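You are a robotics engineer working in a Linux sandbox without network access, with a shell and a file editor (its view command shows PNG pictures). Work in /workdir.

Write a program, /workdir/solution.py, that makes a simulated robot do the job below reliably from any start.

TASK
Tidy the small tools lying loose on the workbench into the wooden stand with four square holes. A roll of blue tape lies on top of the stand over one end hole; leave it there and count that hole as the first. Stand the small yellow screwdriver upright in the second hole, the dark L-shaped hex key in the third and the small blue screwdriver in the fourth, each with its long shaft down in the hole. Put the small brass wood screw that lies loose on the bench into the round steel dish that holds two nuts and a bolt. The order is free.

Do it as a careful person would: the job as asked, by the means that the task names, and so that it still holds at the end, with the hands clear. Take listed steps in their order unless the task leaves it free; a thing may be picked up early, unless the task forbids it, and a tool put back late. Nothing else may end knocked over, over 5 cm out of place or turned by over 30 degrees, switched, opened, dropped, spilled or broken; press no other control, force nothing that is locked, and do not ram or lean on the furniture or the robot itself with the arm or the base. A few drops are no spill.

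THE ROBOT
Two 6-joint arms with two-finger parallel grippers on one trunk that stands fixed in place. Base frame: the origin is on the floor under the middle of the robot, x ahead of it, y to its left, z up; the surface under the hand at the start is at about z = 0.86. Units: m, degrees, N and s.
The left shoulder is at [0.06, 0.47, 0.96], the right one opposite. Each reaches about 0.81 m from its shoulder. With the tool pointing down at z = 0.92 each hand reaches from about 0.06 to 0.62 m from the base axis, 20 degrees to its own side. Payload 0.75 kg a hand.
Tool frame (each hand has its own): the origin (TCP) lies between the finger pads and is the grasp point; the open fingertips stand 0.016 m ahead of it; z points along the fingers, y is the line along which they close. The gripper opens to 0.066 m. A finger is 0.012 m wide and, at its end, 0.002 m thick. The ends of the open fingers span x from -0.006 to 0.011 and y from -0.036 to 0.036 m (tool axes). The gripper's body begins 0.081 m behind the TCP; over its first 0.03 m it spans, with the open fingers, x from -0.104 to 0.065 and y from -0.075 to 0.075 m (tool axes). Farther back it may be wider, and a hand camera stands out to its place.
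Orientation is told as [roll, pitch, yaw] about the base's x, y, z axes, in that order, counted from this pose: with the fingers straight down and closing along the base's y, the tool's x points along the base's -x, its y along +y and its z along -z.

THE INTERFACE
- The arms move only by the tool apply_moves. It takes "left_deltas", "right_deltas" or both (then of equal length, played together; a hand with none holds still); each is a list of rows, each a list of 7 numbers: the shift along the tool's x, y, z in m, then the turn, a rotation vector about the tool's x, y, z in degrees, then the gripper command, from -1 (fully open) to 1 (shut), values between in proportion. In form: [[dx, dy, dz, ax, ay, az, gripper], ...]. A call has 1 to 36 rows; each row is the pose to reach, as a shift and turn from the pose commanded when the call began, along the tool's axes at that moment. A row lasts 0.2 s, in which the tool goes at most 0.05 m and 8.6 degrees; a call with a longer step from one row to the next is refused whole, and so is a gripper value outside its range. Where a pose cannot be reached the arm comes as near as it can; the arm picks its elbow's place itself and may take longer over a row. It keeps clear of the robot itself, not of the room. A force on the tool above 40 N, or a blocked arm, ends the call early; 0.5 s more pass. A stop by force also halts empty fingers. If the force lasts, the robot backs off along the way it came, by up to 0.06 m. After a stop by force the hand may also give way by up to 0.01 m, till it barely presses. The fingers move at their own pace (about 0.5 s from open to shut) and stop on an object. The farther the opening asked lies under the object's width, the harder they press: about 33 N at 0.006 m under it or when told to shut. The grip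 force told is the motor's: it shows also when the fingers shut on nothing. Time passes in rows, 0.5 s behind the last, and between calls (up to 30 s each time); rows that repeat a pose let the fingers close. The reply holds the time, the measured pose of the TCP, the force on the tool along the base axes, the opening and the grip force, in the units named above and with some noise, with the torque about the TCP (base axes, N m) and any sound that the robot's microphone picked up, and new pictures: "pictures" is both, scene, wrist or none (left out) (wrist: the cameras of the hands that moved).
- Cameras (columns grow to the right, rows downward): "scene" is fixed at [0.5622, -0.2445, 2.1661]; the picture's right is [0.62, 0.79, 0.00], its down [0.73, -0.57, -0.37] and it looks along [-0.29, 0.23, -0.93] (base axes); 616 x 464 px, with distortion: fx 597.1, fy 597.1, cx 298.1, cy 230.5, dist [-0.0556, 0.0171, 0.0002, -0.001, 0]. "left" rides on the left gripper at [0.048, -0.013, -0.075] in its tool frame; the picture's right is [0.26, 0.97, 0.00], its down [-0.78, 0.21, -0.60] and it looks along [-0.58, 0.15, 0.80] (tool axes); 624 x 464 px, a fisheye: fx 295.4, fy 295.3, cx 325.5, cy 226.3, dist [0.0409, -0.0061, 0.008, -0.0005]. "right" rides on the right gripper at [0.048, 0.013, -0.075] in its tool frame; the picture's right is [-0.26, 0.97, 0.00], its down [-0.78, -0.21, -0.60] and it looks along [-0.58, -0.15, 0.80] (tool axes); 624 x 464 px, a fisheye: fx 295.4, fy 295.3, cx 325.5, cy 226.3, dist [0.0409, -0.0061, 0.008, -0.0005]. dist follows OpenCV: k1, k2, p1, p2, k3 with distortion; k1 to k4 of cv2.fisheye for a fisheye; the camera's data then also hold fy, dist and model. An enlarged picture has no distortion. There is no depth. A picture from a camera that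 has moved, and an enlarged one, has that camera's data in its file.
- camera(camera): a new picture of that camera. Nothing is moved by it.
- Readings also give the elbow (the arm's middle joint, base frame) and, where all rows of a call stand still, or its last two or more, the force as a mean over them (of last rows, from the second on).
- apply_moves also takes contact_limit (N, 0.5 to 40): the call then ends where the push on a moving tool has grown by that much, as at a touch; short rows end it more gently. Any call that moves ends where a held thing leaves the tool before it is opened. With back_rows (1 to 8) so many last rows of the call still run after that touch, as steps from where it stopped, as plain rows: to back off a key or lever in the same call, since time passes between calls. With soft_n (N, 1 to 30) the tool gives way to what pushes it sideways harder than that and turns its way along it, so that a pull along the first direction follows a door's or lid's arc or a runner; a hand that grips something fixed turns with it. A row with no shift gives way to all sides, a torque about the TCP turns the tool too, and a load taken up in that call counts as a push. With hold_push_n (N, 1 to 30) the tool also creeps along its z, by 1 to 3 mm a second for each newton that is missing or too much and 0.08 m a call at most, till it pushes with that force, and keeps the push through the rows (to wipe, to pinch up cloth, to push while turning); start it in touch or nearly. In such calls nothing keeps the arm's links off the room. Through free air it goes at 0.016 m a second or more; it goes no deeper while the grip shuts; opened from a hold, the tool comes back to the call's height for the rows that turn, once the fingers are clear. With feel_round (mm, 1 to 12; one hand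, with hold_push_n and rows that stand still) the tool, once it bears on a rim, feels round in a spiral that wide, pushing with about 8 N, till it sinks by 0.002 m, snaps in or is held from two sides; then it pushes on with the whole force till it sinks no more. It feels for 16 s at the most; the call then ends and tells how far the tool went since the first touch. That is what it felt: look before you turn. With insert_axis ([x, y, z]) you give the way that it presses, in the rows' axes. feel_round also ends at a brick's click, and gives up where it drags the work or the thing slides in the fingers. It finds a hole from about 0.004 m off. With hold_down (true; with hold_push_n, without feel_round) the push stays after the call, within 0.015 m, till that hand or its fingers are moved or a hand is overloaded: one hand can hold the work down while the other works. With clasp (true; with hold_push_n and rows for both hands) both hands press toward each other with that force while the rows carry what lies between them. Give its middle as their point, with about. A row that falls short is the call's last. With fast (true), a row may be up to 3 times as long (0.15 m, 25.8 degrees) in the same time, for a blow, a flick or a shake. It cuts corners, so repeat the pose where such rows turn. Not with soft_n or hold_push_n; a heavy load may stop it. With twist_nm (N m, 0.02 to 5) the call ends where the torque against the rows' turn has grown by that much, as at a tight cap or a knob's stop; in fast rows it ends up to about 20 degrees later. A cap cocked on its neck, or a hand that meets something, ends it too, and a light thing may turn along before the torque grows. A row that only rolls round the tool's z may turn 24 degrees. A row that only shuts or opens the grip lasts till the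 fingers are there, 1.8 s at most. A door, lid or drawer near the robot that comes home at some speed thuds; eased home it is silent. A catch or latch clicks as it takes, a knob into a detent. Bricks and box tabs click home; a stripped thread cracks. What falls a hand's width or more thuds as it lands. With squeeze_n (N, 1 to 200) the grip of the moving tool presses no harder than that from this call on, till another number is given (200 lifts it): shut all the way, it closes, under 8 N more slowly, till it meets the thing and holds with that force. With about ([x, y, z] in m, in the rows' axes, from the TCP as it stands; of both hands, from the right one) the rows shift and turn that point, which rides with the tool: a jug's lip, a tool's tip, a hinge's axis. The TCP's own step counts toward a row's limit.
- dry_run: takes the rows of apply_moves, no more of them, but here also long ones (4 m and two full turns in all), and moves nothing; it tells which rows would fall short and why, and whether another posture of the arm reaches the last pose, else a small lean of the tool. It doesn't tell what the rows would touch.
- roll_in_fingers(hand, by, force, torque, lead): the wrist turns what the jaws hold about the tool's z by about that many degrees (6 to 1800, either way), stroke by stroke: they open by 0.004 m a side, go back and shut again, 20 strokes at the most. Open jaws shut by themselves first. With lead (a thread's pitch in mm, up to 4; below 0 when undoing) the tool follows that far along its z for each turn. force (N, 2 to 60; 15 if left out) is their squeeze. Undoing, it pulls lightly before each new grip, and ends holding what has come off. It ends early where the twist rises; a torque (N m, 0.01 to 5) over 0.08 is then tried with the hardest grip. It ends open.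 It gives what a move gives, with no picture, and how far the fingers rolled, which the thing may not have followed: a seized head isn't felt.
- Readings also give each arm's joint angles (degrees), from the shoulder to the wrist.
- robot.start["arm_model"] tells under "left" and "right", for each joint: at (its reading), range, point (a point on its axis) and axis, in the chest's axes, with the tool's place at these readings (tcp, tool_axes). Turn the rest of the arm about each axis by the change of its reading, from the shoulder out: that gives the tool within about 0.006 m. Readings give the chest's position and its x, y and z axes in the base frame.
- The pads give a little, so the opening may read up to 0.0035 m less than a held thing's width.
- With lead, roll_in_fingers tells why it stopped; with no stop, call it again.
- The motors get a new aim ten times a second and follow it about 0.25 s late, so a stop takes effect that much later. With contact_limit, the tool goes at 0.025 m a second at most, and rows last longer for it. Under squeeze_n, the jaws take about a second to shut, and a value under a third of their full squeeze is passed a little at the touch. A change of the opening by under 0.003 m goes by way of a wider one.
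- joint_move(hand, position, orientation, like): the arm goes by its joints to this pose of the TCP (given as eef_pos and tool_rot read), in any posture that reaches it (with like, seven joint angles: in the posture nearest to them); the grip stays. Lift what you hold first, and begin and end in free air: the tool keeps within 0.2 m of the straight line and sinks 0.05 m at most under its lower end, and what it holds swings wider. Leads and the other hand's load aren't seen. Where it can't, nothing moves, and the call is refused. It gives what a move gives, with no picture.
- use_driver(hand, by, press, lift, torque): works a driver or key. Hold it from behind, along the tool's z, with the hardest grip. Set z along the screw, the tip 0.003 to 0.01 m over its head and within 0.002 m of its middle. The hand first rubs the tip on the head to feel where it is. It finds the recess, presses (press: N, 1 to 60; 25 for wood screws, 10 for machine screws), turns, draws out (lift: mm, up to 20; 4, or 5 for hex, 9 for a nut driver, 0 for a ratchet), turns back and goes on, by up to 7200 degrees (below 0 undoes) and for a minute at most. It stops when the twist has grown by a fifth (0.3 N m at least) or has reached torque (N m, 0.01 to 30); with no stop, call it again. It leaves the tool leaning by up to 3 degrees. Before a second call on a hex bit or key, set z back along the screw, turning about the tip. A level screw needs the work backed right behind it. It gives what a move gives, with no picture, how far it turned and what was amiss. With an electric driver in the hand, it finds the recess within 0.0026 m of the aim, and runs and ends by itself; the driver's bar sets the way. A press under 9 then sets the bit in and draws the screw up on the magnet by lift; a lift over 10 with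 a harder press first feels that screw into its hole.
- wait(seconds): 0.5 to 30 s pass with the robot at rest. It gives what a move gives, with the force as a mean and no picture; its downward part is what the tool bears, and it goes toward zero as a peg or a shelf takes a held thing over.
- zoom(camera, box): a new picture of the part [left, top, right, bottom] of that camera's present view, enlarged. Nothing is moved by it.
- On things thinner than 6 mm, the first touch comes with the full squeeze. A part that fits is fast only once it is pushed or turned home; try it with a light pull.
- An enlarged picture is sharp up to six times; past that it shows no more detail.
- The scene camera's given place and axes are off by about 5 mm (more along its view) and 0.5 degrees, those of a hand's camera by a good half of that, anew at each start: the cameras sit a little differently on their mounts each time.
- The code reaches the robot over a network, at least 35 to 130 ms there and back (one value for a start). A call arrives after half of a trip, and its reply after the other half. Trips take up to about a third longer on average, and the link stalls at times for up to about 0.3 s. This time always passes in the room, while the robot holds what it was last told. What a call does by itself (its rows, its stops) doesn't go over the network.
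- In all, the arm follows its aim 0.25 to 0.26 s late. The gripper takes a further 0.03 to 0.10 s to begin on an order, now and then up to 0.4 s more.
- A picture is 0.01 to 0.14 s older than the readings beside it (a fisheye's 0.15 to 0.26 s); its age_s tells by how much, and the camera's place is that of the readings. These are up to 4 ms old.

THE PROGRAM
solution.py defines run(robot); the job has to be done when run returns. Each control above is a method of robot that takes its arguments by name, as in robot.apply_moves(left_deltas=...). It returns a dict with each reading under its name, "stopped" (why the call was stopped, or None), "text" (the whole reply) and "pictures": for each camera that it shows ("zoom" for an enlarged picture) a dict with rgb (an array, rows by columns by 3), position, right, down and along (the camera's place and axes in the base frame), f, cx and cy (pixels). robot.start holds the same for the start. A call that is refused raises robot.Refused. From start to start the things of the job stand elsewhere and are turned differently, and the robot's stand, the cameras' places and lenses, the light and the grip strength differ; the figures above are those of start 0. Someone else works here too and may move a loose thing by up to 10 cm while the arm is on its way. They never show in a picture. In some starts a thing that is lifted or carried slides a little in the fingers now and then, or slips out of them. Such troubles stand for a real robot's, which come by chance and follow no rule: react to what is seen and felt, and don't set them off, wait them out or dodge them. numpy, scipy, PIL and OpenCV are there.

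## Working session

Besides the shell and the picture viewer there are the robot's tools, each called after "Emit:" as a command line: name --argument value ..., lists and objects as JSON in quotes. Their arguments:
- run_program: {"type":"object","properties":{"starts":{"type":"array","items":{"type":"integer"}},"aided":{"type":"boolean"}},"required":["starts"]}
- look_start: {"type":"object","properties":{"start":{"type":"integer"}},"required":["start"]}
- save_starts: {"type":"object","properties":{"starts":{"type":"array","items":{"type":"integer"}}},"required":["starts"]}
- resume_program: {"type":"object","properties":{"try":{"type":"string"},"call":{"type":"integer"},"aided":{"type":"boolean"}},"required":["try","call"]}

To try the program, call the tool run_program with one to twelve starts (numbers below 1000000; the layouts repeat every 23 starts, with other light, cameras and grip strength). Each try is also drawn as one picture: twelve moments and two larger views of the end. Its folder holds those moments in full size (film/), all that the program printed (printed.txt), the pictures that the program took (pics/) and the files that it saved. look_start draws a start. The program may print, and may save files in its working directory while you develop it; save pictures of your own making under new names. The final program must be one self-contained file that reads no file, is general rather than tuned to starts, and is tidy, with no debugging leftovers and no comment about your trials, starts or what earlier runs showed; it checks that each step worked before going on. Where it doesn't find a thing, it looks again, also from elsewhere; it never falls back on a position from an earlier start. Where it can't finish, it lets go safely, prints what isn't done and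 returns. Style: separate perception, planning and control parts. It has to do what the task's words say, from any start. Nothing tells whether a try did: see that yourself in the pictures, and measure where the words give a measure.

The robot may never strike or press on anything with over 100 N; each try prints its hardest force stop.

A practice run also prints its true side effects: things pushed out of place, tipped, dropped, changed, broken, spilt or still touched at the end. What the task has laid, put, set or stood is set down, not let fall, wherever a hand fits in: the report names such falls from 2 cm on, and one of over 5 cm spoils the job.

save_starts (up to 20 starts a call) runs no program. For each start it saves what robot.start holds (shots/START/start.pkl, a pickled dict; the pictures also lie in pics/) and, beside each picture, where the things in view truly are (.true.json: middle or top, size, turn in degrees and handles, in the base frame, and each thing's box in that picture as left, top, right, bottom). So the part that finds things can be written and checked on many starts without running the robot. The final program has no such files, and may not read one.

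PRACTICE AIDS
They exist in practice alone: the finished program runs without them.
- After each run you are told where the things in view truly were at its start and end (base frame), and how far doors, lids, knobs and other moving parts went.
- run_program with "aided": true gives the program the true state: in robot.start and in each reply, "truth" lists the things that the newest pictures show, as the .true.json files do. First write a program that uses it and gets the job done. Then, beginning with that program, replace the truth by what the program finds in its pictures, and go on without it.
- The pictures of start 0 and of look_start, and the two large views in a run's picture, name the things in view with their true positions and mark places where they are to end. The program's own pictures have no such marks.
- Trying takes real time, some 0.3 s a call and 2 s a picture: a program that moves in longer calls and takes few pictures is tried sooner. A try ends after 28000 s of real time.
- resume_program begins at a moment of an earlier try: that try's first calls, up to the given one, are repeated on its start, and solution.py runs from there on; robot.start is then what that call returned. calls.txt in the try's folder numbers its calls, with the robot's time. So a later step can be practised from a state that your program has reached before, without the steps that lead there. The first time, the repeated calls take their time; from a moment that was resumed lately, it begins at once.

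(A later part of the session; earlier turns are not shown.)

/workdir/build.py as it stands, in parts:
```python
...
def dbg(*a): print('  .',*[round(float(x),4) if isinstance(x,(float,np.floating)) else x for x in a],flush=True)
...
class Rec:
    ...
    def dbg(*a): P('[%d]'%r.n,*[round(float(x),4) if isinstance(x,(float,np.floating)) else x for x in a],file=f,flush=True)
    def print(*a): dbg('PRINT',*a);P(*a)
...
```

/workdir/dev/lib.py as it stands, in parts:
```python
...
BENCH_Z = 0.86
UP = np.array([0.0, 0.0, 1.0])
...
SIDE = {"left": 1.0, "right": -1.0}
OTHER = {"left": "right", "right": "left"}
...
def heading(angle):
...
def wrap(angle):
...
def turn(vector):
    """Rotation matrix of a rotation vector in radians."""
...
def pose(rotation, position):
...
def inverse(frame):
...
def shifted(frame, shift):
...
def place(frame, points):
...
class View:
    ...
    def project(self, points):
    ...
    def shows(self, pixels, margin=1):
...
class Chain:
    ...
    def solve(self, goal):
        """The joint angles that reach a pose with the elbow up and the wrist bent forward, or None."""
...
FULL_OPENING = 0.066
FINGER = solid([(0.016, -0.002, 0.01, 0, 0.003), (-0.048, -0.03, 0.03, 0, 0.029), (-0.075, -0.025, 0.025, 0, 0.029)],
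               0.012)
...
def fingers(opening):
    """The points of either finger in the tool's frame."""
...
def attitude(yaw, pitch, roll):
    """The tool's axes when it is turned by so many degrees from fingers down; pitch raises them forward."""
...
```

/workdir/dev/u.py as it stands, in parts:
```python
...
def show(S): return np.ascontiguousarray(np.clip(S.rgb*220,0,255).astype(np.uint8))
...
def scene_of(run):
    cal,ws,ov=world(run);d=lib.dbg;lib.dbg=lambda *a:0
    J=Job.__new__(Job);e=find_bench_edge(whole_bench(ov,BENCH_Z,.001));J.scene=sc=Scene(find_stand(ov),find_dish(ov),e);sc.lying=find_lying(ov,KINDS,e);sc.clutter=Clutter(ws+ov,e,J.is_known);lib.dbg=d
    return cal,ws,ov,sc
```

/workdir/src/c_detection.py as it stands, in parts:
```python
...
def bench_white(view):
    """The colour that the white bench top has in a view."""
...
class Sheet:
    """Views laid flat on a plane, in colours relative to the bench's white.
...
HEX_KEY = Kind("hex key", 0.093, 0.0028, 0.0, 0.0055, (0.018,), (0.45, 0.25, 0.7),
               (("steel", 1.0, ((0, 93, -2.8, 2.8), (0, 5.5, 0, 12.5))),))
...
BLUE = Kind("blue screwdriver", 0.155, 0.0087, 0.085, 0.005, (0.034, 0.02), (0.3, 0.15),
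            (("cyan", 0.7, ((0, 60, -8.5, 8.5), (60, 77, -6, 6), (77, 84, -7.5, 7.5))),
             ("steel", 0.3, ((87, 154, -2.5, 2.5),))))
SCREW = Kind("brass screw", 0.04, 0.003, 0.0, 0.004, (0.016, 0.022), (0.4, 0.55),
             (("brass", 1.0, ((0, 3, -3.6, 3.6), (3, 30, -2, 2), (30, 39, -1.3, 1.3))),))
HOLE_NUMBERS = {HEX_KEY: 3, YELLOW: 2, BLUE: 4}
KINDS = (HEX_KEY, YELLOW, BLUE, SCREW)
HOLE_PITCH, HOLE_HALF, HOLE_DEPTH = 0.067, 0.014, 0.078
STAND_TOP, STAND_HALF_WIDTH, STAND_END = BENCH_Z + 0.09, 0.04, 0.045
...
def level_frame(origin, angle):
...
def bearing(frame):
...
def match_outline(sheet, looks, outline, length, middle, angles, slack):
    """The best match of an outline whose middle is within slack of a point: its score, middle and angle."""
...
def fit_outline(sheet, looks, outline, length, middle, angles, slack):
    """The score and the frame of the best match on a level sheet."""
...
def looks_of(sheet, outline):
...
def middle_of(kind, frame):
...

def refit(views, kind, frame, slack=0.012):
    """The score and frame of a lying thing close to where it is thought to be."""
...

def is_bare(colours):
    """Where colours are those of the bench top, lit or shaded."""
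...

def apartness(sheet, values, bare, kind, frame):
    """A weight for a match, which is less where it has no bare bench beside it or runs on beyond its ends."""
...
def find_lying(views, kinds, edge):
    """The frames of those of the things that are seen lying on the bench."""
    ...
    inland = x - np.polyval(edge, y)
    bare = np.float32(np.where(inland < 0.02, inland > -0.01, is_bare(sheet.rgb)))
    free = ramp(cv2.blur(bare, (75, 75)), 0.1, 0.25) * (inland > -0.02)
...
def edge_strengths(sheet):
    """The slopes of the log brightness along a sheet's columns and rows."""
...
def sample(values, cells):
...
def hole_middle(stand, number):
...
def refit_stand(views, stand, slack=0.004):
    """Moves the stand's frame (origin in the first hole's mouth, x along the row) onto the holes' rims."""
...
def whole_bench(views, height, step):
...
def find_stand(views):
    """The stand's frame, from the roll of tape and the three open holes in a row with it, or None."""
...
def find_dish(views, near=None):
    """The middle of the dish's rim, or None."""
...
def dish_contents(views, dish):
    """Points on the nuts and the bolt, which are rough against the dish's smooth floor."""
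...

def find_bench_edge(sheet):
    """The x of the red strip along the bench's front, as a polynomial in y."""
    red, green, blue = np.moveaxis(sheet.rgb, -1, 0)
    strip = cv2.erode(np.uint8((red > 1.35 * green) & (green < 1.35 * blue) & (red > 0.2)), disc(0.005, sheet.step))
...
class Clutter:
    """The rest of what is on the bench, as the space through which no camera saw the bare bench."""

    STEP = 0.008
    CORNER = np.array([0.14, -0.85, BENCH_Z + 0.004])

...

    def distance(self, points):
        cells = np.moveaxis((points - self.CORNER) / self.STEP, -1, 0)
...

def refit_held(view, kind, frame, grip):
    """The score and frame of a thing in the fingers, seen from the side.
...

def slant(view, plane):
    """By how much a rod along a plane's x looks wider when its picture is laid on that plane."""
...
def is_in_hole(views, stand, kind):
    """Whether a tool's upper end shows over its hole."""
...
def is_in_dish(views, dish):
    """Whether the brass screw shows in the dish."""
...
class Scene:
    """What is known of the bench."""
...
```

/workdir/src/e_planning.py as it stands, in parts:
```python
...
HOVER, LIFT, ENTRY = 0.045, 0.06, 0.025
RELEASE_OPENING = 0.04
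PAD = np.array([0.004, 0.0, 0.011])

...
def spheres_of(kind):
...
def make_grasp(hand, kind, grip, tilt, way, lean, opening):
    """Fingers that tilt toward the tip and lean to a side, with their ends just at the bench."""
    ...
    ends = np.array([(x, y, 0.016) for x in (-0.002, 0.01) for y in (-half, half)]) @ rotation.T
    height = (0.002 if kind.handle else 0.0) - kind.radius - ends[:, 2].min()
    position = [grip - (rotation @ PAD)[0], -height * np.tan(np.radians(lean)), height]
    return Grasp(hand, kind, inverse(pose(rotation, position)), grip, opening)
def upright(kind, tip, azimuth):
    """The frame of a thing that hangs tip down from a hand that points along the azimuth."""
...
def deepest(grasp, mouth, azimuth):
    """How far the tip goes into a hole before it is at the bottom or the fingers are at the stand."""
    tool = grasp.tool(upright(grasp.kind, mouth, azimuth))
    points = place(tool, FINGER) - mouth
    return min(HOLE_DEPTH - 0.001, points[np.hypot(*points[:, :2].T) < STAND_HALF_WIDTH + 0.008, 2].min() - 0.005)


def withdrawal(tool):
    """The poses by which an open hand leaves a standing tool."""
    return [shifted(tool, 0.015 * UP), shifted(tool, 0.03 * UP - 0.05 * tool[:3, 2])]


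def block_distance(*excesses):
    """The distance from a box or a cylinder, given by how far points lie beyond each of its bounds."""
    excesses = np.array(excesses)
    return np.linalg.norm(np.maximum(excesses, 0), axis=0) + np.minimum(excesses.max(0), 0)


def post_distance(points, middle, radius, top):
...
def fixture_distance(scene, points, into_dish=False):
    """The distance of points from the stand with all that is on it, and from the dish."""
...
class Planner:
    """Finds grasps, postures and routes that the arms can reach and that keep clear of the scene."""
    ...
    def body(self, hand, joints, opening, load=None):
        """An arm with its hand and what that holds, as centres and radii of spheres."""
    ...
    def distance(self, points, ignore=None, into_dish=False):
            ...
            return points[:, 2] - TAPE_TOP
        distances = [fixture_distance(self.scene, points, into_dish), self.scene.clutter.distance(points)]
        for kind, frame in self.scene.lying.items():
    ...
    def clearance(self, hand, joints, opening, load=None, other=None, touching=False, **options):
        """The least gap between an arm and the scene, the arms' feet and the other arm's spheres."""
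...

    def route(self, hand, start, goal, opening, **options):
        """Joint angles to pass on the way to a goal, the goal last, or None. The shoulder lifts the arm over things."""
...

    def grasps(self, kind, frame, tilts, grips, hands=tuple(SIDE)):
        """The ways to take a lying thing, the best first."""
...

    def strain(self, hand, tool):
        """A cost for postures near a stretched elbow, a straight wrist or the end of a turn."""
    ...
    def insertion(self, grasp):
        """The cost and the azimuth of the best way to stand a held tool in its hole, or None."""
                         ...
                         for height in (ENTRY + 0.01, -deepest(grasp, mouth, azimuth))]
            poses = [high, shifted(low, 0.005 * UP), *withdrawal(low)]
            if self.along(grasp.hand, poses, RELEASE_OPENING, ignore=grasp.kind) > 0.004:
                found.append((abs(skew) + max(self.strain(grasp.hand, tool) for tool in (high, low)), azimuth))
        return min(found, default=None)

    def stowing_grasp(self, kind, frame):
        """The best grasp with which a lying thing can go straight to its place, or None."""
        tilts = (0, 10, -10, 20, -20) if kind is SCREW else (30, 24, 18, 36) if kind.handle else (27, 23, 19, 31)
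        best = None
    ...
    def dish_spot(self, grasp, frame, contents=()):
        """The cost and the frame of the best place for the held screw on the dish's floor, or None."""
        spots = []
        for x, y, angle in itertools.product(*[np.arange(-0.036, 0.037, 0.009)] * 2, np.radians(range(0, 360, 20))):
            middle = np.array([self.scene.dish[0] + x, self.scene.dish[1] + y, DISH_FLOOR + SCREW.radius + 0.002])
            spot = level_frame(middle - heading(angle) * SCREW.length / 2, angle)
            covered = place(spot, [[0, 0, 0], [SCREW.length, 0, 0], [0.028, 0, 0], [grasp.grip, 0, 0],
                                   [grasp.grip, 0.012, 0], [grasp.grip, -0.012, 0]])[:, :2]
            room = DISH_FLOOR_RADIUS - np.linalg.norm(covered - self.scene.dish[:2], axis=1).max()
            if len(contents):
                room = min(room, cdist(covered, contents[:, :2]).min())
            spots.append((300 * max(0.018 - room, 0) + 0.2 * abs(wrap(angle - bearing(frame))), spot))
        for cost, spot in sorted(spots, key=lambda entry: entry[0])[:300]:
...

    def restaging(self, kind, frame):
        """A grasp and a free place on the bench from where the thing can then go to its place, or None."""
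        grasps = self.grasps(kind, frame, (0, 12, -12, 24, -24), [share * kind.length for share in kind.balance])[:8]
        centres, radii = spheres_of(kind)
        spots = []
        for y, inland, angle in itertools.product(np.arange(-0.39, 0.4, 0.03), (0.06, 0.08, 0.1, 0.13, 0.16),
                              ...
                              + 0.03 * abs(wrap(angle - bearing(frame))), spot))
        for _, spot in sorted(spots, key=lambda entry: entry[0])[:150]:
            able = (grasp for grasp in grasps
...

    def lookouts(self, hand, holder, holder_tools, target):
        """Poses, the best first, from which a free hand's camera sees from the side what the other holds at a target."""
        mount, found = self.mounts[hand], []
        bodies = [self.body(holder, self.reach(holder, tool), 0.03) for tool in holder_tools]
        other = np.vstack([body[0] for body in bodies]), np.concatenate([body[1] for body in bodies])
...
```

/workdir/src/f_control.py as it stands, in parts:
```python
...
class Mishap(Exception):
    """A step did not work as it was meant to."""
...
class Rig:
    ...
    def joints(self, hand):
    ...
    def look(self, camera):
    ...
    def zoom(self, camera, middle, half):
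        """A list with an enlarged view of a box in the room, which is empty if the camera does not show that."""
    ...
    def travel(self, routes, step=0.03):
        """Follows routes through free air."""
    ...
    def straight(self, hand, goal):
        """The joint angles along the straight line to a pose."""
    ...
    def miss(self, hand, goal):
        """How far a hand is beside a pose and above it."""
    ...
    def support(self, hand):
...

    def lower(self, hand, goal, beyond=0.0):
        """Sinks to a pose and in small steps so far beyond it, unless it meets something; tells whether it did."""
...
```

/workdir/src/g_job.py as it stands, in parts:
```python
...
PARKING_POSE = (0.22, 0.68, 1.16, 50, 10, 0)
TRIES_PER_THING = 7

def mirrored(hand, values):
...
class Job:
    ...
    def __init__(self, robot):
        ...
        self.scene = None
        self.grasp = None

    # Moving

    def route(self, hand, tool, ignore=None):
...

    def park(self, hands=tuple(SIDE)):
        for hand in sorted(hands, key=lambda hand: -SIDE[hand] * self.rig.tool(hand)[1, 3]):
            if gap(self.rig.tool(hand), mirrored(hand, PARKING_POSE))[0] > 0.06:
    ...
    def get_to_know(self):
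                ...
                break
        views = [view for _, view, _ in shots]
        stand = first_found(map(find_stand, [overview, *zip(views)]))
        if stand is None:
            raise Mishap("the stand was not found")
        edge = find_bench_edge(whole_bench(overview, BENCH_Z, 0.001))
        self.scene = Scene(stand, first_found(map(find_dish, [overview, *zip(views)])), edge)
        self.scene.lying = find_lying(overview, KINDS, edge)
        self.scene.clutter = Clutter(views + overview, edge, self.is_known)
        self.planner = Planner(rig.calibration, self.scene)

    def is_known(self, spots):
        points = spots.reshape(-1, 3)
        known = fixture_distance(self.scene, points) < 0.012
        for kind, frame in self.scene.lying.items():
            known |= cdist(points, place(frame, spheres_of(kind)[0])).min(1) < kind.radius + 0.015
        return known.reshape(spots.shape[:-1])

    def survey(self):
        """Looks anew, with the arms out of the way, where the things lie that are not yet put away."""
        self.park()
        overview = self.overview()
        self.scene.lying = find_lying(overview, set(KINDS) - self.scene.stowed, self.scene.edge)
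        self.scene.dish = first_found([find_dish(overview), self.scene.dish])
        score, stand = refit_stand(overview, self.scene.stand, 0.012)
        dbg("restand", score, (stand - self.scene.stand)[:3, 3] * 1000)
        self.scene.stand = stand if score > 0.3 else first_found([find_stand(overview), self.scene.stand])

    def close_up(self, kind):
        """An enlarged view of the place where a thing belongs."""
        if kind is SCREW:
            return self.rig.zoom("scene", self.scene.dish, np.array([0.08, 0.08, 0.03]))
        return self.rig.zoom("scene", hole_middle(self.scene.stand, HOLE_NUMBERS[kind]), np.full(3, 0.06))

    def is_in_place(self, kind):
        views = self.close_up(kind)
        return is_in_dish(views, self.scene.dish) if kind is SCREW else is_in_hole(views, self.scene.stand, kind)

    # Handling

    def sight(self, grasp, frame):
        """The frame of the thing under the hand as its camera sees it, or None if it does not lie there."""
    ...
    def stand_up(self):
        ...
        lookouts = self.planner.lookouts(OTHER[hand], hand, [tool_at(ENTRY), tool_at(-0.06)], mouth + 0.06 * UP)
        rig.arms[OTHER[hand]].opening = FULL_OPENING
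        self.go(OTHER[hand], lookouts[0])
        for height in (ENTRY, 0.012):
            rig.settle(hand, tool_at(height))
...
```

View /tmp/m0.png

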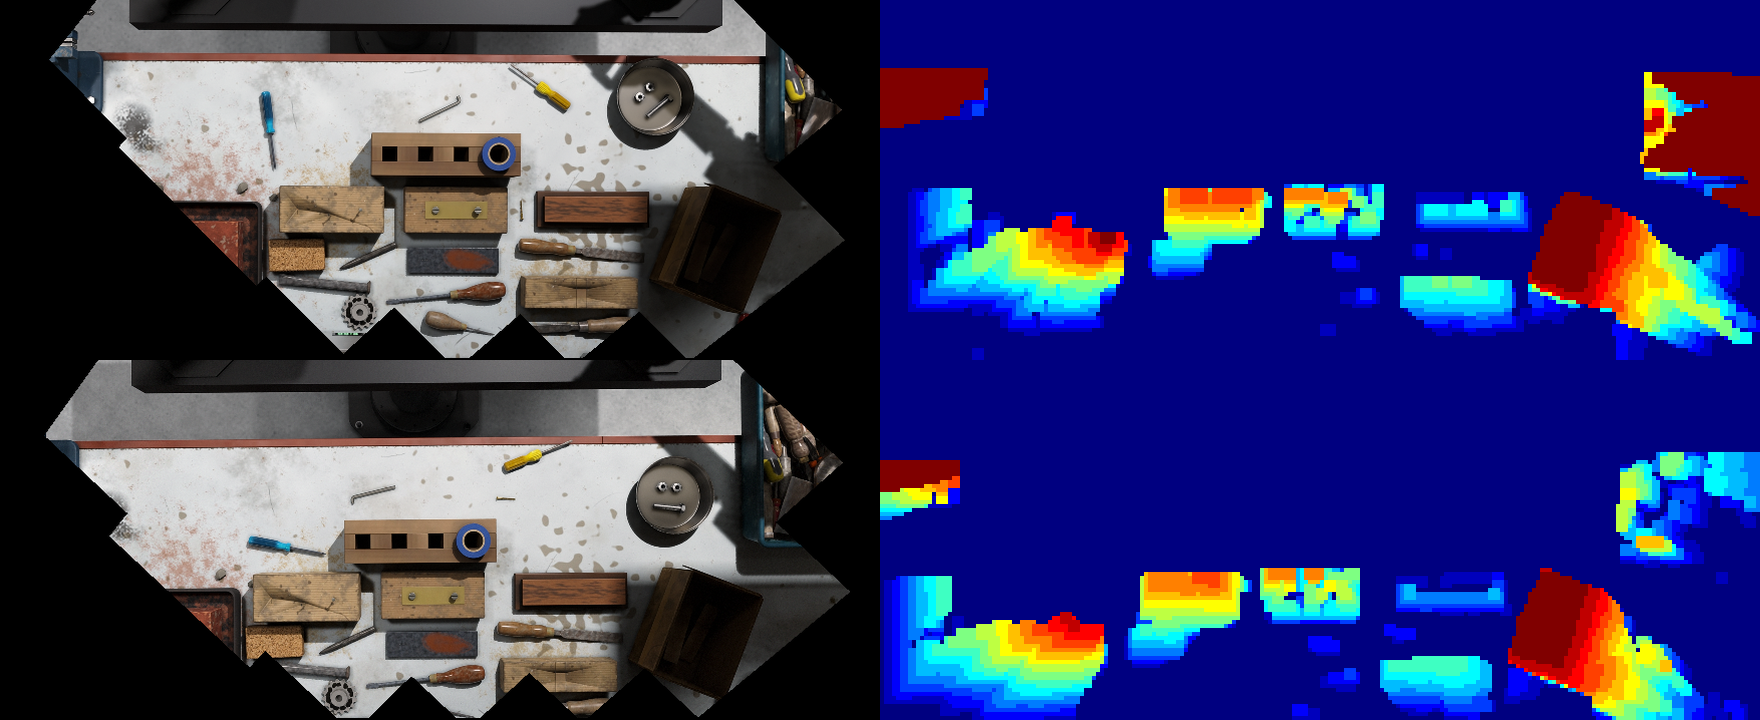

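```bash
cd /workdir && grep -h -e "in hole" -e "in place" runs/008*/dbg.txt | awk '/in hole/{v=$NF} /in place/{printf "%s:%s/%s/%s ",substr($4,1,2),($4=="brass"?"":v),substr($(NF-1),1,1),substr($NF,1,1)}'; python - <<'E'
def sub(s,a,b):
    assert a in s,a
    return s.replace(a,b)
def between(s,a,b,new):
    i=s.index(a);j=s.index(b,i);return s[:i]+new+s[j:]
p='src/c_detection.py';s=open(p).read()
s=between(s,'def is_bare(','def apartness','''def is_bare(colours, darkest):
    """Where colours are those of the bench top, lit or in a shade that is not darker than given."""
    return (colours.min(-1) > 0.8 * colours.max(-1) - 0.01) & (colours.max(-1) > darkest)


''')
s=sub(s,"is_bare(sheet.rgb)","is_bare(sheet.rgb, 0.18)")
s=between(s,"    STEP = 0.008\n","    def distance(self, points):",'''    STEP = 0.005
    CORNER = np.array([0.14, -0.85, BENCH_Z + 0.004])

    def __init__(self, views, edge, is_known):
        """is_known tells which spots on the bench belong to things that are modelled elsewhere."""
        ground = self.CORNER + self.STEP * np.moveaxis(np.mgrid[:140, :350, :1], 0, -1)[:, :, 0]
        bare = [is_bare(view.rgb / bench_white(view), 0.33) for view in views]
        taken = (ground[..., 0] > np.polyval(edge, ground[..., 1]) + 0.03) & ~is_known(ground)
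        filled = np.zeros((*taken.shape, 46), bool)
        for level in range(26):
            spots, votes = ground[taken] + level * self.STEP * UP, np.zeros(taken.sum(), int)
            for view, mask in zip(views, bare):
                pixels = view.project(spots)
                shown = view.shows(pixels)
                columns, rows = np.round(pixels[shown]).astype(int).T
                votes[shown] += mask[rows, columns]
            taken[taken] = votes < 2
            taken = ndimage.binary_closing(ndimage.binary_opening(taken, np.ones((3, 3))), np.ones((3, 3)))
            filled[..., level] = taken
        self.distances = (np.float32(ndimage.distance_transform_edt(~filled)) - 0.5) * self.STEP
        self.distances[filled] = -0.01

''')
s=between(s,"def refit(views","def is_bare",'''def refit(views, kind, frame, slack=(0.012, 0.012), swing=12):
    """The score and frame of a lying thing within slack along and across, and swing degrees, of a frame."""
    sheet = Sheet.level(views, middle_of(kind, frame), kind.length / 2 + max(slack) + 0.03, 0.0005)
    looks, score = looks_of(sheet, kind.outline), 0.0
    for angles, reach in ((np.arange(-swing, swing + 1, 3), slack), (np.arange(-2, 2.1, 0.5), 0.0015)):
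        score, frame = fit_outline(sheet, looks, kind.outline, kind.length, middle_of(kind, frame),
                                   bearing(frame) + np.radians(angles), reach)
    return score, frame


''')
s=between(s,"def refit_held(","def slant(",'''def find_shaft(sheet, run, width, angles, shifts):
    """The best pair of straight edges that far apart along a run on a sheet: its score, angle and shift."""
    slopes, scores = edge_strengths(sheet), []
    flanks = np.arange(-2, 3) * sheet.step + np.array([[-0.5], [0.5]]) * width
    for angle in angles:
        spots = (run[:, None] * heading(angle)[:2]
                 + (shifts[:, None, None] + flanks)[..., None, None] * heading(angle + np.pi / 2)[:2])
        x, y = [sample(slope, (spots - sheet.low) / sheet.step) for slope in slopes]
        across, along = y * np.cos(angle) - x * np.sin(angle), x * np.cos(angle) + y * np.sin(angle)
        edges = ((np.abs(across) - np.abs(along)) / (np.hypot(x, y) + 0.05)).mean(-1).max(-1)
        scores.append((edges.min(-1) + edges.mean(-1)) / 2)
    angle, shift = np.unravel_index(np.argmax(scores), np.shape(scores))
    dbg("shaft", np.max(scores), np.degrees(angles[angle]), shifts[shift])
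    return np.max(scores), angles[angle], shifts[shift]


def refit_held(view, kind, frame, grip):
    """The frame of a thing that is gripped so far from its butt, from a side view, or None if it does not show.

    The pads keep it in the plane of its x and z, in which it can have turned and slid.
    """
    side = frame @ pose(turn([np.pi / 2, 0, 0]), [grip, 0, 0])
    sheet = Sheet([view], side, (-0.07, -0.11), (0.18, 0.11), 0.0004)
    angle, shift, slide, swing, play = 0.0, 0.0, 0.0, 45, 15
    if kind.handle:
        outline, middle = kind.outline[:1], place(frame, [kind.handle / 2, 0, 0])
        looks = looks_of(sheet, outline)
        for angles, slack in ((np.arange(-45, 46, 3), 0.025), (np.arange(-2.5, 2.6, 0.5), 0.004)):
            score, middle, angle = match_outline(sheet, looks, outline, kind.handle, middle,
                                                 angle + np.radians(angles), slack)
            if score < 0.3:
                return None
        along, shift, _ = turn(-angle * UP) @ place(inverse(side), middle)
        slide, swing, play = along - (kind.handle / 2 - grip), 3, 6
        dbg("handle", score, np.degrees(angle), slide, shift)
    run = np.arange(max(kind.handle - grip + 0.004, 0.014), kind.length - grip - 0.008, 0.001) + slide
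    score, *shaft = find_shaft(sheet, run, kind.shaft_width * slant(view, side),
                               angle + np.radians(np.arange(-swing, swing + 0.1, 0.25)),
                               shift + np.arange(-play, play + 1) * sheet.step)
    if score > 0.45:
        angle, shift = shaft
    elif not kind.handle:
        return None
    return side @ level_frame(turn(angle * UP) @ [slide, shift, 0], angle) @ inverse(side) @ frame


''')
s=sub(s,'''def find_bench_edge(sheet):
    """The x of the red strip along the bench's front, as a polynomial in y."""
''','''def find_bench_edge(views):
    """The x of the red strip along the bench's front, as a polynomial in y, or None."""
    sheet = whole_bench(views, BENCH_Z, 0.001)
''')
open(p,'w').write(s)

p='src/e_planning.py';s=open(p).read()
s=sub(s,"RELEASE_OPENING = 0.04\n","SWEEP = 0.06\n")
s=sub(s,"    height = (0.002 if kind.handle else 0.0) - kind.radius - ends[:, 2].min()\n","    height = -kind.radius - ends[:, 2].min()\n")
s=between(s,"    points = place(tool, FINGER) - mouth\n","def block_distance",'''    points = place(tool, FINGER) - mouth
    away = np.hypot(points[:, 0], points[:, 1])
    return min(HOLE_DEPTH - 0.001, (points[:, 2] - 0.004 - 0.12 * away)[away < STAND_HALF_WIDTH + 0.01].min())


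def release_opening(kind):
    return 0.04 if kind.handle else 0.026


def withdrawal(tool):
    """The poses by which an open hand leaves a standing tool."""
    return [shifted(tool, 0.008 * UP - 0.01 * tool[:3, 2]), shifted(tool, 0.02 * UP - 0.055 * tool[:3, 2])]


''')
s=sub(s,'''            poses = [high, shifted(low, 0.005 * UP), *withdrawal(low)]
            if self.along(grasp.hand, poses, RELEASE_OPENING, ignore=grasp.kind) > 0.004:
                found.append((abs(skew) + max(self.strain(grasp.hand, tool) for tool in (high, low)), azimuth))
''','''            poses = [high, low, *withdrawal(low)]
            if self.along(grasp.hand, poses, release_opening(grasp.kind), ignore=grasp.kind) > 0.002:
                found.append((3 * abs(skew) + max(self.strain(grasp.hand, tool) for tool in poses), azimuth))
''')
s=between(s,"    def grasps(self","    def strain(",'''    def grasps(self, kind, frame, tilts, grips):
        """The ways to take a lying thing, the best first. Only a thick handle may be taken with leaning fingers."""
        found = []
        leans, openings = ((0, -12, 12), (0.04, 0.03)) if kind.handle else ((0,), (0.024, 0.014))
        for hand, grip, tilt, way, lean in itertools.product(SIDE, grips, tilts, (1, -1), leans):
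            for opening in openings:
                grasp = make_grasp(hand, kind, grip, tilt, way, lean, opening)
                tool = grasp.tool(frame)
                room = self.along(hand, [tool, shifted(tool, LIFT * UP)], opening, touching=True, ignore=kind)
                if room > 0.003:
                    grasp.cost = (abs(tilt - tilts[0]) / 10 + grips.index(grip) + abs(lean) / 4 + 0.4 * (way < 0)
                                  + openings.index(opening) + 400 * max(0.012 - room, 0) + self.strain(hand, tool))
                    found.append(grasp)
                if not -0.01 < room < 0.01:
                    break
        return sorted(found, key=lambda grasp: grasp.cost)

''')
s=sub(s,"self.scene.clutter.distance(points)]","self.scene.clutter.distance(points) + CLUTTER_EXCESS]")
s=sub(s,"SWEEP = 0.06\n","SWEEP = 0.06\nCLUTTER_EXCESS = 0.004  # by which the space that the cameras cannot see through is wider than the things in it\n")
s=sub(s,"else (27, 23, 19, 31)","else (33, 29, 25, 21)")
s=between(s,"        centres, radii = spheres_of(kind)\n        spots = []","        for _, spot in sorted(spots, key=lambda entry: entry[0])[:150]",'''        spots = []
        for y, inland, angle in itertools.product(np.arange(-0.39, 0.4, 0.03), (0.06, 0.08, 0.1, 0.13, 0.16),
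                                                  np.radians(range(0, 360, 30))):
            middle = np.array([np.polyval(self.scene.edge, y) + inland, y, BENCH_Z + kind.radius])
            spot = level_frame(middle - heading(angle) * kind.length / 2, angle)
            room = self.room_for(kind, spot).min()
            if room > 0.02:
                spots.append((np.linalg.norm(middle - middle_of(kind, frame)) + 5 * max(0.07 - room, 0)
                              + 0.03 * abs(wrap(angle - bearing(frame))), spot))
''')
s=sub(s,"    def restaging(self",'''    def room_for(self, kind, frame):
        """How far each part of a thing that lay there would be from other things and from the bench's edge."""
        centres, radii = spheres_of(kind)
        points = place(frame, centres)
        return np.minimum(self.distance(points, ignore=kind) - radii,
                          points[:, 0] - np.polyval(self.scene.edge, points[:, 1]))

    def restaging(self''')
s=sub(s,"    def lookouts(self",'''    def sweep(self, kind, frame):
        """A hand, a pose of its shut fingers and a shift that push a hemmed-in thing into the open, or None."""
        def ease(way, distance):
            return np.minimum(self.room_for(kind, shifted(frame, distance * way)), 0.08)

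        middle, found = kind.balance[0] * kind.length, []
        pushes = [([x, -side * kind.radius, 0], [0, side, 0]) for side in (-1, 1)
                  for x in (middle, 0.15 * kind.length, 0.85 * kind.length)]
        for spot, way in pushes + [([0, 0, 0], [1, 0, 0]), ([kind.length, 0, 0], [-1, 0, 0])]:
            off_middle, way = abs((spot[0] - middle) * way[1]), frame[:3, :3] @ way
            gain = max((ease(way, steps * SWEEP) - ease(way, 0)).mean() / steps for steps in (1, 2, 3))
            if gain < 0.003 or ease(way, SWEEP).min() < min(ease(way, 0).min() - 0.005, 0.02):
                continue
            for hand, yaw, incline, lean, behind in itertools.product(SIDE, (0, 90, 180, 270), (0, -20, 20, 35),
                                                                      (0, -30, 30), (0.008, 0.013, 0.018)):
                rotation = (attitude(np.degrees(np.arctan2(way[1], way[0])), -incline, lean)
                            @ turn(np.radians(yaw) * UP))
                ends = np.array([(x, y, 0.016) for x in (-0.002, 0.01) for y in (-0.003, 0.003)]) @ rotation.T
                lowest = ends[ends[:, 2] < ends[:, 2].min() + 0.001].mean(0)
                tool = pose(rotation, place(frame, spot) - behind * way - kind.radius * UP - lowest)
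                if self.along(hand, [tool], 0.0, touching=True) < 0.0005:
                    continue
                end = shifted(tool, SWEEP * way)
                poses = [shifted(tool, -HOVER * rotation[:, 2]), tool, end, shifted(end, HOVER * UP)]
                room = self.along(hand, poses, 0.0, touching=True, ignore=kind)
                if room > 0.002:
                    found.append((5 * max(0.01 - room, 0) + 0.3 * off_middle - gain - 0.5 * behind
                                  + 0.0003 * (abs(incline) + abs(lean)), hand, tool, SWEEP * way))
        return min(found, key=lambda entry: entry[0])[1:] if found else None

    def lookouts(self''')
s=sub(s,"bodies = [self.body(holder, self.reach(holder, tool), 0.03) for tool in holder_tools]","bodies = [self.body(holder, self.chains[holder].solve(tool), 0.04) for tool in holder_tools]")
open(p,'w').write(s)

p='src/f_control.py';s=open(p).read()
s=s[:s.index("    def lower(self")]+'''    def nudge(self, hand, rise):
        """Raises or lowers a hand's command by a little."""
        if not self.play({hand: [shifted(self.arms[hand].command, rise * UP)] * 4}):
            raise Mishap(f"a move was stopped: {self.reply['stopped'] or 'out of reach'}")

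    def lower(self, hand, goal, beyond=0.0):
        """Sinks to a pose and in small steps so far beyond it. Where it meets something it stays, without pressing."""
        self.travel(self.straight(hand, shifted(goal, 0.003 * UP)), 0.005)
        above, free = self.miss(hand, goal)[1], np.clip(self.support(hand), 5.0, 7.0)
        for _ in range(10):
            if above + beyond < 0.0008:
                return
            self.nudge(hand, -np.clip(above, 0.0012, 0.002))
            sunk, above = above - self.miss(hand, goal)[1], self.miss(hand, goal)[1]
            dbg("lower", round(above * 1000, 1), self.support(hand))
            if sunk < 0.0005 and self.support(hand) > free + 3.0:
                break
        self.nudge(hand, -0.002)

    def grip(self, hand, opening):
        """Sets the fingers' opening; 0 grips. Fingers that a force halts are eased and go on."""
        self.arms[hand].opening = opening
        for rise in (0.0, 0.002, 0.004):
            if self.play({hand: [shifted(self.arms[hand].command, rise * UP)] * 4}):
                return
        raise Mishap("the fingers are blocked")
'''
open(p,'w').write(s)

p='src/g_job.py';s=open(p).read()
s=s[:s.index("        views = [view for _, view, _ in shots]\n")]+'''        views = [view for _, view, _ in shots]
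        stand, dish, edge = [first_found(map(find, [overview, *zip(views)]))
                             for find in (find_stand, find_dish, find_bench_edge)]
        if stand is None or edge is None:
            raise Mishap("the stand or the bench's edge was not found")
        self.scene = Scene(stand, dish, edge, lying=find_lying(overview, KINDS, edge))
        self.scene.clutter = Clutter(views + overview, edge, self.is_known)
        self.planner = Planner(rig.calibration, self.scene)

    def is_known(self, spots):
        points = spots.reshape(-1, 3)
        known = fixture_distance(self.scene, points) < 0.012
        for kind, frame in self.scene.lying.items():
            known |= cdist(points, place(frame, spheres_of(kind)[0])).min(1) < kind.radius + 0.012
        return known.reshape(spots.shape[:-1])

    def survey(self):
        """Looks anew, with the arms out of the way, what is in its place and where the rest lies."""
        self.park()
        scene, overview = self.scene, self.overview()
        scene.dish = first_found([find_dish(overview), scene.dish])
        score, stand = refit_stand(overview, scene.stand, 0.012)
        dbg("restand", score, (stand - scene.stand)[:3, 3] * 1000)
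        scene.stand = stand if score > 0.3 else first_found([find_stand(overview), scene.stand])
        shown = {kind for kind in self.taken if self.shows_in_place(kind)}
        scene.lying = find_lying(overview, set(KINDS) - shown, scene.edge)
        scene.stowed = shown | (scene.stowed - set(scene.lying))

    def close_up(self, kind):
        """An enlarged view of the place where a thing belongs."""
        if kind is SCREW:
            return self.rig.zoom("scene", self.scene.dish, np.array([0.08, 0.08, 0.03]))
        return self.rig.zoom("scene", hole_middle(self.scene.stand, HOLE_NUMBERS[kind]), np.full(3, 0.06))

    def shows_in_place(self, kind):
        views = self.close_up(kind)
        return is_in_dish(views, self.scene.dish) if kind is SCREW else is_in_hole(views, self.scene.stand, kind)

    def search_with_hands(self, kind):
        """Looks for a thing that the scene camera does not show through the hands' cameras."""
        for hand in SIDE:
            self.rig.arms[hand].opening = FULL_OPENING
            for values in LOOKING_POSES:
                self.go(hand, shifted(mirrored(hand, values), 0.04 * UP))
                self.scene.lying.update(find_lying([self.rig.look(hand)], [kind], self.scene.edge))
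                if kind in self.scene.lying:
                    return self.park()
            self.park()
        raise Mishap(f"the {kind.name} is nowhere to be seen")

    def sight(self, grasp, frame, aside):
        """The thing's frame, moved by up to so far aside to where the camera of the hand over it sees it."""
        score, seen = refit([self.rig.look(grasp.hand)], grasp.kind, frame, (0.006, aside), 3)
        offset = place(inverse(frame), place(seen, [grasp.grip, 0, 0]))
        dbg("sight", score, offset * 1000 - [grasp.grip * 1000, 0, 0], np.degrees(wrap(bearing(seen) - bearing(frame))))
        if score < 0.25:
            raise Mishap(f"the {grasp.kind.name} is not where it was seen")
        return shifted(frame, offset[1] * frame[:3, 1])

    def measure_hold(self):
        """Lets the free hand's camera see how the thing sits in the fingers; tells by how much its tip was off."""
        grasp, tool = self.grasp, self.rig.tool(self.grasp.hand)
        frame, tip = tool @ grasp.held, [grasp.kind.length, 0, 0]
        half = np.array([0.04, 0.04, grasp.kind.length / 2 + 0.02])
        seen = first_found(refit_held(view, grasp.kind, frame, grasp.grip)
                           for view in self.rig.zoom(OTHER[grasp.hand], middle_of(grasp.kind, frame), half))
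        if seen is None:
            return 0.0
        grasp.held = inverse(tool) @ seen
        dbg("held", 1000 * (place(seen, tip) - place(frame, tip)))
        return np.linalg.norm(place(seen, tip) - place(frame, tip))

    # Handling

    def holds(self, grasp):
        width = 2 * grasp.kind.radius if grasp.kind.handle else grasp.kind.shaft_width
        return max(width - 0.011, 0.0005) < self.rig.opening(grasp.hand) < width + 0.005

    def check_hold(self):
        if not self.holds(self.grasp):
            raise Mishap(f"the {self.grasp.kind.name} slipped out of the fingers")

    def pick(self, grasp):
        rig, hand, kind = self.rig, grasp.hand, grasp.kind
        frame = self.scene.lying[kind]
        rig.arms[hand].opening = grasp.opening
        self.go(hand, shifted(grasp.tool(frame), HOVER * UP))
        for height, aside in ((HOVER, 0.008), (0.014, 0.002)):
            rig.settle(hand, shifted(grasp.tool(frame), height * UP))
            frame = self.sight(grasp, frame, aside)
        rig.settle(hand, shifted(grasp.tool(frame), 0.012 * UP))
        rig.lower(hand, grasp.tool(frame), 0.0 if kind.handle else 0.007)
        dbg("down", (rig.tool(hand) - grasp.tool(frame))[:3, 3] * 1000, rig.reply[hand + "_contact_force"])
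        rig.grip(hand, 0.0)
        dbg("gripped", rig.opening(hand), (rig.tool(hand) - grasp.tool(frame))[:3, 3] * 1000)
        if not self.holds(grasp):
            raise Mishap(f"the fingers missed the {kind.name}")
        self.grasp, self.taken[kind] = grasp, self.scene.lying.pop(kind)
        self.rise(hand, LIFT)
        self.check_hold()

    def release(self, opening):
        hand, self.grasp = self.grasp.hand, None
        self.rig.grip(hand, min(self.rig.opening(hand) + 0.007, opening - 0.004))
        self.rig.grip(hand, opening)

    def lay(self, spot, opening):
        """Sets the held thing down level at a spot and lifts the hand off."""
        hand, tool = self.grasp.hand, self.grasp.tool(spot)
        self.go(hand, shifted(tool, LIFT * UP))
        for height in (0.04, 0.014):
            self.rig.settle(hand, shifted(tool, height * UP), 0.003)
            self.check_hold()
        self.rig.lower(hand, shifted(tool, 0.001 * UP))
        self.release(opening)
        self.rise(hand, LIFT)

    def sweep(self, hand, tool, shift):
        """Pushes a lying thing along the bench with shut fingers."""
        rig = self.rig
        rig.arms[hand].opening = 0.0
        self.go(hand, shifted(tool, -HOVER * tool[:3, 2]))
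        for back in (HOVER, 0.015):
            rig.settle(hand, shifted(tool, -back * tool[:3, 2]))
        rig.lower(hand, tool, 0.007)
        start = rig.tool(hand)
        for share in (0.33, 0.67, 1.0):
            rig.travel(rig.straight(hand, shifted(start, share * shift)), 0.004)
            dbg("swept", (rig.tool(hand) - start)[:3, 3] * 1000, rig.reply[hand + "_contact_force"])
        self.rise(hand, HOVER)

    def stand_up(self):
        """Brings the held tool over its hole, sets it straight under the other hand's eye and lowers it in."""
        rig, grasp = self.rig, self.grasp
        hand, kind = grasp.hand, grasp.kind
        mouth = hole_middle(self.scene.stand, HOLE_NUMBERS[kind])
        azimuth = self.planned(self.planner.insertion(grasp))

        def tool_at(height):
            return grasp.tool(upright(kind, mouth + height * UP, azimuth))

        self.go(hand, tool_at(ENTRY + 0.01))
        self.check_hold()
        self.watch(OTHER[hand], [tool_at(ENTRY), tool_at(-0.04)], mouth + 0.06 * UP)
        for _ in range(4):
            error = self.measure_hold()
            if error > 0.01:
                azimuth = self.planned(self.planner.insertion(grasp))
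            if error < 0.003 and rig.miss(hand, tool_at(0.012))[1] < 0.006:
                break
            rig.settle(hand, tool_at(ENTRY if error > 0.006 else 0.012))
            self.check_hold()
        for height in (0.012, -0.02):
            rig.settle(hand, tool_at(height), 0.002, 0.01)
        for aside in 0.0045 * np.array([(0, 0, 0), (0, 0, 0), (0, 1, 0), (0, -1, 0), (1, 0, 0), (-1, 0, 0)]):
            if kind.handle:
                self.measure_hold()
            depth = deepest(grasp, mouth, azimuth)
            rig.settle(hand, shifted(tool_at(0.018 - depth), aside), 0.002, 0.01)
            rig.lower(hand, shifted(tool_at(-depth), aside))
            dbg("in", depth, (rig.tool(hand) - tool_at(-depth))[:3, 3] * 1000, rig.reply[hand + "_contact_force"])
            if not kind.handle or not self.holds(grasp) or rig.miss(hand, tool_at(-depth))[1] < 0.004:
                break
        self.release(release_opening(kind))
        self.withdraw(hand)

    def watch(self, hand, holder_tools, target):
        """Takes a free hand to where its camera sees what the other hand does at a target."""
        self.rig.arms[hand].opening = FULL_OPENING
        lookouts = self.planner.lookouts(hand, OTHER[hand], holder_tools, target)[:4]
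        route = first_found(self.route(hand, tool) for tool in lookouts)
        self.rig.travel({hand: self.planned(route and (0, route))})

    @staticmethod
    def planned(result):
        """What the planner found, without its cost."""
        if result is None:
            raise Mishap("no way to go on is in reach")
        return result[1]

    def put_away(self, kind):
        """Takes a thing to its place, or at least to a spot from where that can be done."""
        if kind is SCREW and self.scene.dish is None:
            raise Mishap("the dish was not found")
        if kind not in self.scene.lying:
            self.search_with_hands(kind)
        frame, planner = self.scene.lying[kind], self.planner
        if grasp := planner.stowing_grasp(kind, frame):
            dbg("grasp", kind.name, grasp.hand, grasp.cost, grasp.held[:3, 0], grasp.opening)
            contents = dish_contents(self.close_up(kind), self.scene.dish) if kind is SCREW else None
            self.pick(grasp)
            if kind is SCREW:
                self.lay(self.planned(planner.dish_spot(grasp, frame, contents)), 0.016)
            else:
                self.stand_up()
            self.scene.stowed.add(kind)
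        elif restaging := planner.restaging(kind, frame):
            grasp, spot = restaging
            dbg("restage", kind.name, grasp.hand, grasp.cost, middle_of(kind, spot), np.degrees(bearing(spot)))
            self.pick(grasp)
            self.lay(spot, grasp.opening)
        elif sweep := planner.sweep(kind, frame):
            dbg("sweep", kind.name, sweep[0], sweep[1][:3, 2], sweep[2])
            self.sweep(*sweep)
        else:
            raise Mishap(f"no hand can get at the {kind.name}")

    def recover(self):
        """After a mishap: sets down what is still held and takes the hands clear of things."""
        rig = self.rig
        if self.grasp is not None and self.holds(self.grasp):
            hand, kind = self.grasp.hand, self.grasp.kind
            tip = place(rig.tool(hand) @ self.grasp.held, [[kind.length, 0, 0]])
            if fixture_distance(self.scene, tip)[0] < 0.01:
                self.rise(hand, STAND_TOP + ENTRY - tip[0, 2])
            self.lay(self.taken[kind], self.grasp.opening)
        self.grasp = None
        for hand in SIDE:
            if rig.arms[hand].opening == 0 and rig.opening(hand) > 0.0005:
                rig.grip(hand, min(rig.opening(hand) + 0.012, FULL_OPENING))
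            if self.planner.clearance(hand, rig.joints(hand), rig.opening(hand)) < 0.025:
                self.withdraw(hand)

    def tidy_up(self):
        """Works on the things in turn until all are in their places or have had their tries."""
        tries = dict.fromkeys(KINDS, 0)
        while waiting := [kind for kind in KINDS if kind not in self.scene.stowed and tries[kind] < TRIES_PER_THING]:
            kind = min(waiting, key=lambda kind: tries[kind] // 5)
            tries[kind] += 1
            if not attempt(self.put_away, kind):
                attempt(self.recover) or self.recover()
            attempt(self.survey) or self.survey()


def first_found(results):
    return next((result for result in results if result is not None), None)


def attempt(step, *arguments):
    """Runs a step and tells whether it went without a mishap."""
    try:
        step(*arguments)
    except Mishap as mishap:
        print(f"Mishap: {mishap}.")
        return False
    return True


def run(robot):
    job = Job(robot)
    if attempt(job.get_to_know):
        attempt(job.tidy_up)
    undone = [kind.name for kind in KINDS if job.scene is None or kind not in job.scene.stowed]
    print("Not put away: " + ", ".join(undone) + "." if undone else "Everything is put away.")
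'''
s=sub(s,"        self.grasp = None\n\n    # Moving","        self.grasp = None\n        self.taken = {}  # where each thing lay when it was last picked up\n\n    # Moving")
s=between(s,"    def route(self","    def park(",'''    def route(self, hand, tool):
        goal = self.rig.calibration.chains[hand].solve(tool)
        if goal is None:
            return None
        load = self.grasp.load() if self.grasp is not None and self.grasp.hand == hand else None
        other = self.planner.body(OTHER[hand], self.rig.joints(OTHER[hand]), FULL_OPENING)
        opening = max(self.rig.opening(hand), self.rig.arms[hand].opening)
        return self.planner.route(hand, self.rig.joints(hand), goal, opening, other=other, load=load)

    def go(self, hand, *tools):
        """Takes a hand to the first of the poses to which there is a free route."""
        route = first_found(self.route(hand, tool) for tool in tools)
        if route is None:
            raise Mishap("no free route was found")
        self.rig.travel({hand: route})

    def rise(self, hand, height):
        self.rig.travel(self.rig.straight(hand, shifted(self.rig.tool(hand), height * UP)), 0.012)

    def withdraw(self, hand):
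        for tool in withdrawal(self.rig.tool(hand)):
            self.rig.travel(self.rig.straight(hand, tool), 0.012)

''')
s=sub(s,"def park(self, hands=tuple(SIDE)):\n        for hand in sorted(hands,","def park(self):\n        for hand in sorted(SIDE,")
s=between(s,"    def watch(self","    @staticmethod\n    def planned","")
s=sub(s,"        self.watch(OTHER[hand], [tool_at(ENTRY), tool_at(-0.04)], mouth + 0.06 * UP)\n","""        rig.arms[OTHER[hand]].opening = FULL_OPENING
        self.go(OTHER[hand], *self.planner.lookouts(OTHER[hand], hand, [tool_at(ENTRY), tool_at(-0.04)], mouth + 0.06 * UP))
""")
s=sub(s,"TRIES_PER_THING = 7","TRIES_PER_THING = 9")
open(p,'w').write(s)
p='dev/u.py';s=open(p).read().replace("find_bench_edge(whole_bench(ov,BENCH_Z,.001))","find_bench_edge(ov)");open(p,'w').write(s)
E
python build.py; cat > dev/t4.py <<'E'
from u import *
t=time.time();cal,ws,ov,sc=scene_of('008_start9');P=Planner(cal,sc);print(time.time()-t)
g=P.stowing_grasp(SCREW,sc.lying[SCREW]);print(g and (g.cost,g.opening,g.held[:3,0]))
for k in (HEX_KEY,BLUE,SCREW):
  for d in (.001,.01,.02,.035):
    sc.lying={k:level_frame([sc.stand[0,3]-.04-k.radius-d,.05,BENCH_Z+k.radius],-np.pi/2)};f=sc.lying[k];t=time.time()
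    a=P.stowing_grasp(k,f);b=P.restaging(k,f);c=P.sweep(k,f);print(k.name,d,bool(a),bool(b),c and (c[0],c[1][:3,2],c[1][:3,1],c[2]),round(time.time()-t))
E
python dev/t4.py
```

```text
he:0.0/F/F he:52.75/T/T ye:384.5/T/T bl:366.0/T/T br:/T/T he:42.75/T/T ye:429.25/T/T bl:371.25/T/T br:/T/T he:0.0/F/F he:0.0/F/F he:0.0/F/F he:0.0/F/F he:0.0/F/F ye:368.75/T/T he:0.0/F/F he:45.25/T/T ye:0.0/F/F ye:585.5/T/T bl:527.0/T/T br:/T/T he:0.0/F/F he:0.0/F/F he:0.0/F/F he:0.0/F/F he:0.0/F/F ye:347.0/T/T bl:0.0/F/F bl:354.5/T/T br:/T/T he:0.0/F/F he:54.25/T/T ye:413.0/T/T bl:396.75/T/T br:/T/T he:0.0/F/F he:0.0/F/F he:58.25/T/T ye:315.0/T/T bl:345.5/T/T br:/T/T he:40.75/T/T ye:420.75/T/T bl:314.0/T/T br:/T/F br:/T/F br:/T/F br:/T/F br:/T/F 14.192553520202637
(np.float64(7.121741484995057), 0.014, array([-1.,  0.,  0.]))
hex key 0.001 False False None 1
hex key 0.01 False False ('left', array([ 0.5  ,  0.   , -0.866]), array([0.866, 0.   , 0.5  ]), array([ 0.  , -0.06,  0.  ])) 1
hex key 0.02 False False ('left', array([ 0.342,  0.   , -0.94 ]), array([0.94 , 0.   , 0.342]), array([-0.06, -0.  ,  0.  ])) 1
hex key 0.035 False False ('left', array([ 0.342,  0.   , -0.94 ]), array([-0.94 , -0.   , -0.342]), array([-0.06, -0.  ,  0.  ])) 1
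blue screwdriver 0.001 False False None 1
blue screwdriver 0.01 False False ('left', array([ 0.5  ,  0.   , -0.866]), array([0.866, 0.   , 0.5  ]), array([ 0.  , -0.06,  0.  ])) 1
blue screwdriver 0.02 False False ('left', array([ 0.5  ,  0.   , -0.866]), array([0.866, 0.   , 0.5  ]), array([ 0.  , -0.06,  0.  ])) 1
blue screwdriver 0.035 False True ('left', array([ 0.342,  0.   , -0.94 ]), array([-0.94 , -0.   , -0.342]), array([-0.06, -0.  ,  0.  ])) 3
brass screw 0.001 False False None 1
brass screw 0.01 False False ('left', array([ 0.5  ,  0.   , -0.866]), array([-0.866, -0.   , -0.5  ]), array([-0.  ,  0.06,  0.  ])) 1
brass screw 0.02 False False ('left', array([ 0.342,  0.   , -0.94 ]), array([0.94 , 0.   , 0.342]), array([-0.06, -0.  ,  0.  ])) 1
brass screw 0.035 False False ('left', array([ 0.342,  0.   , -0.94 ]), array([-0.94 , -0.   , -0.342]), array([-0.06, -0.  ,  0.  ])) 1
```

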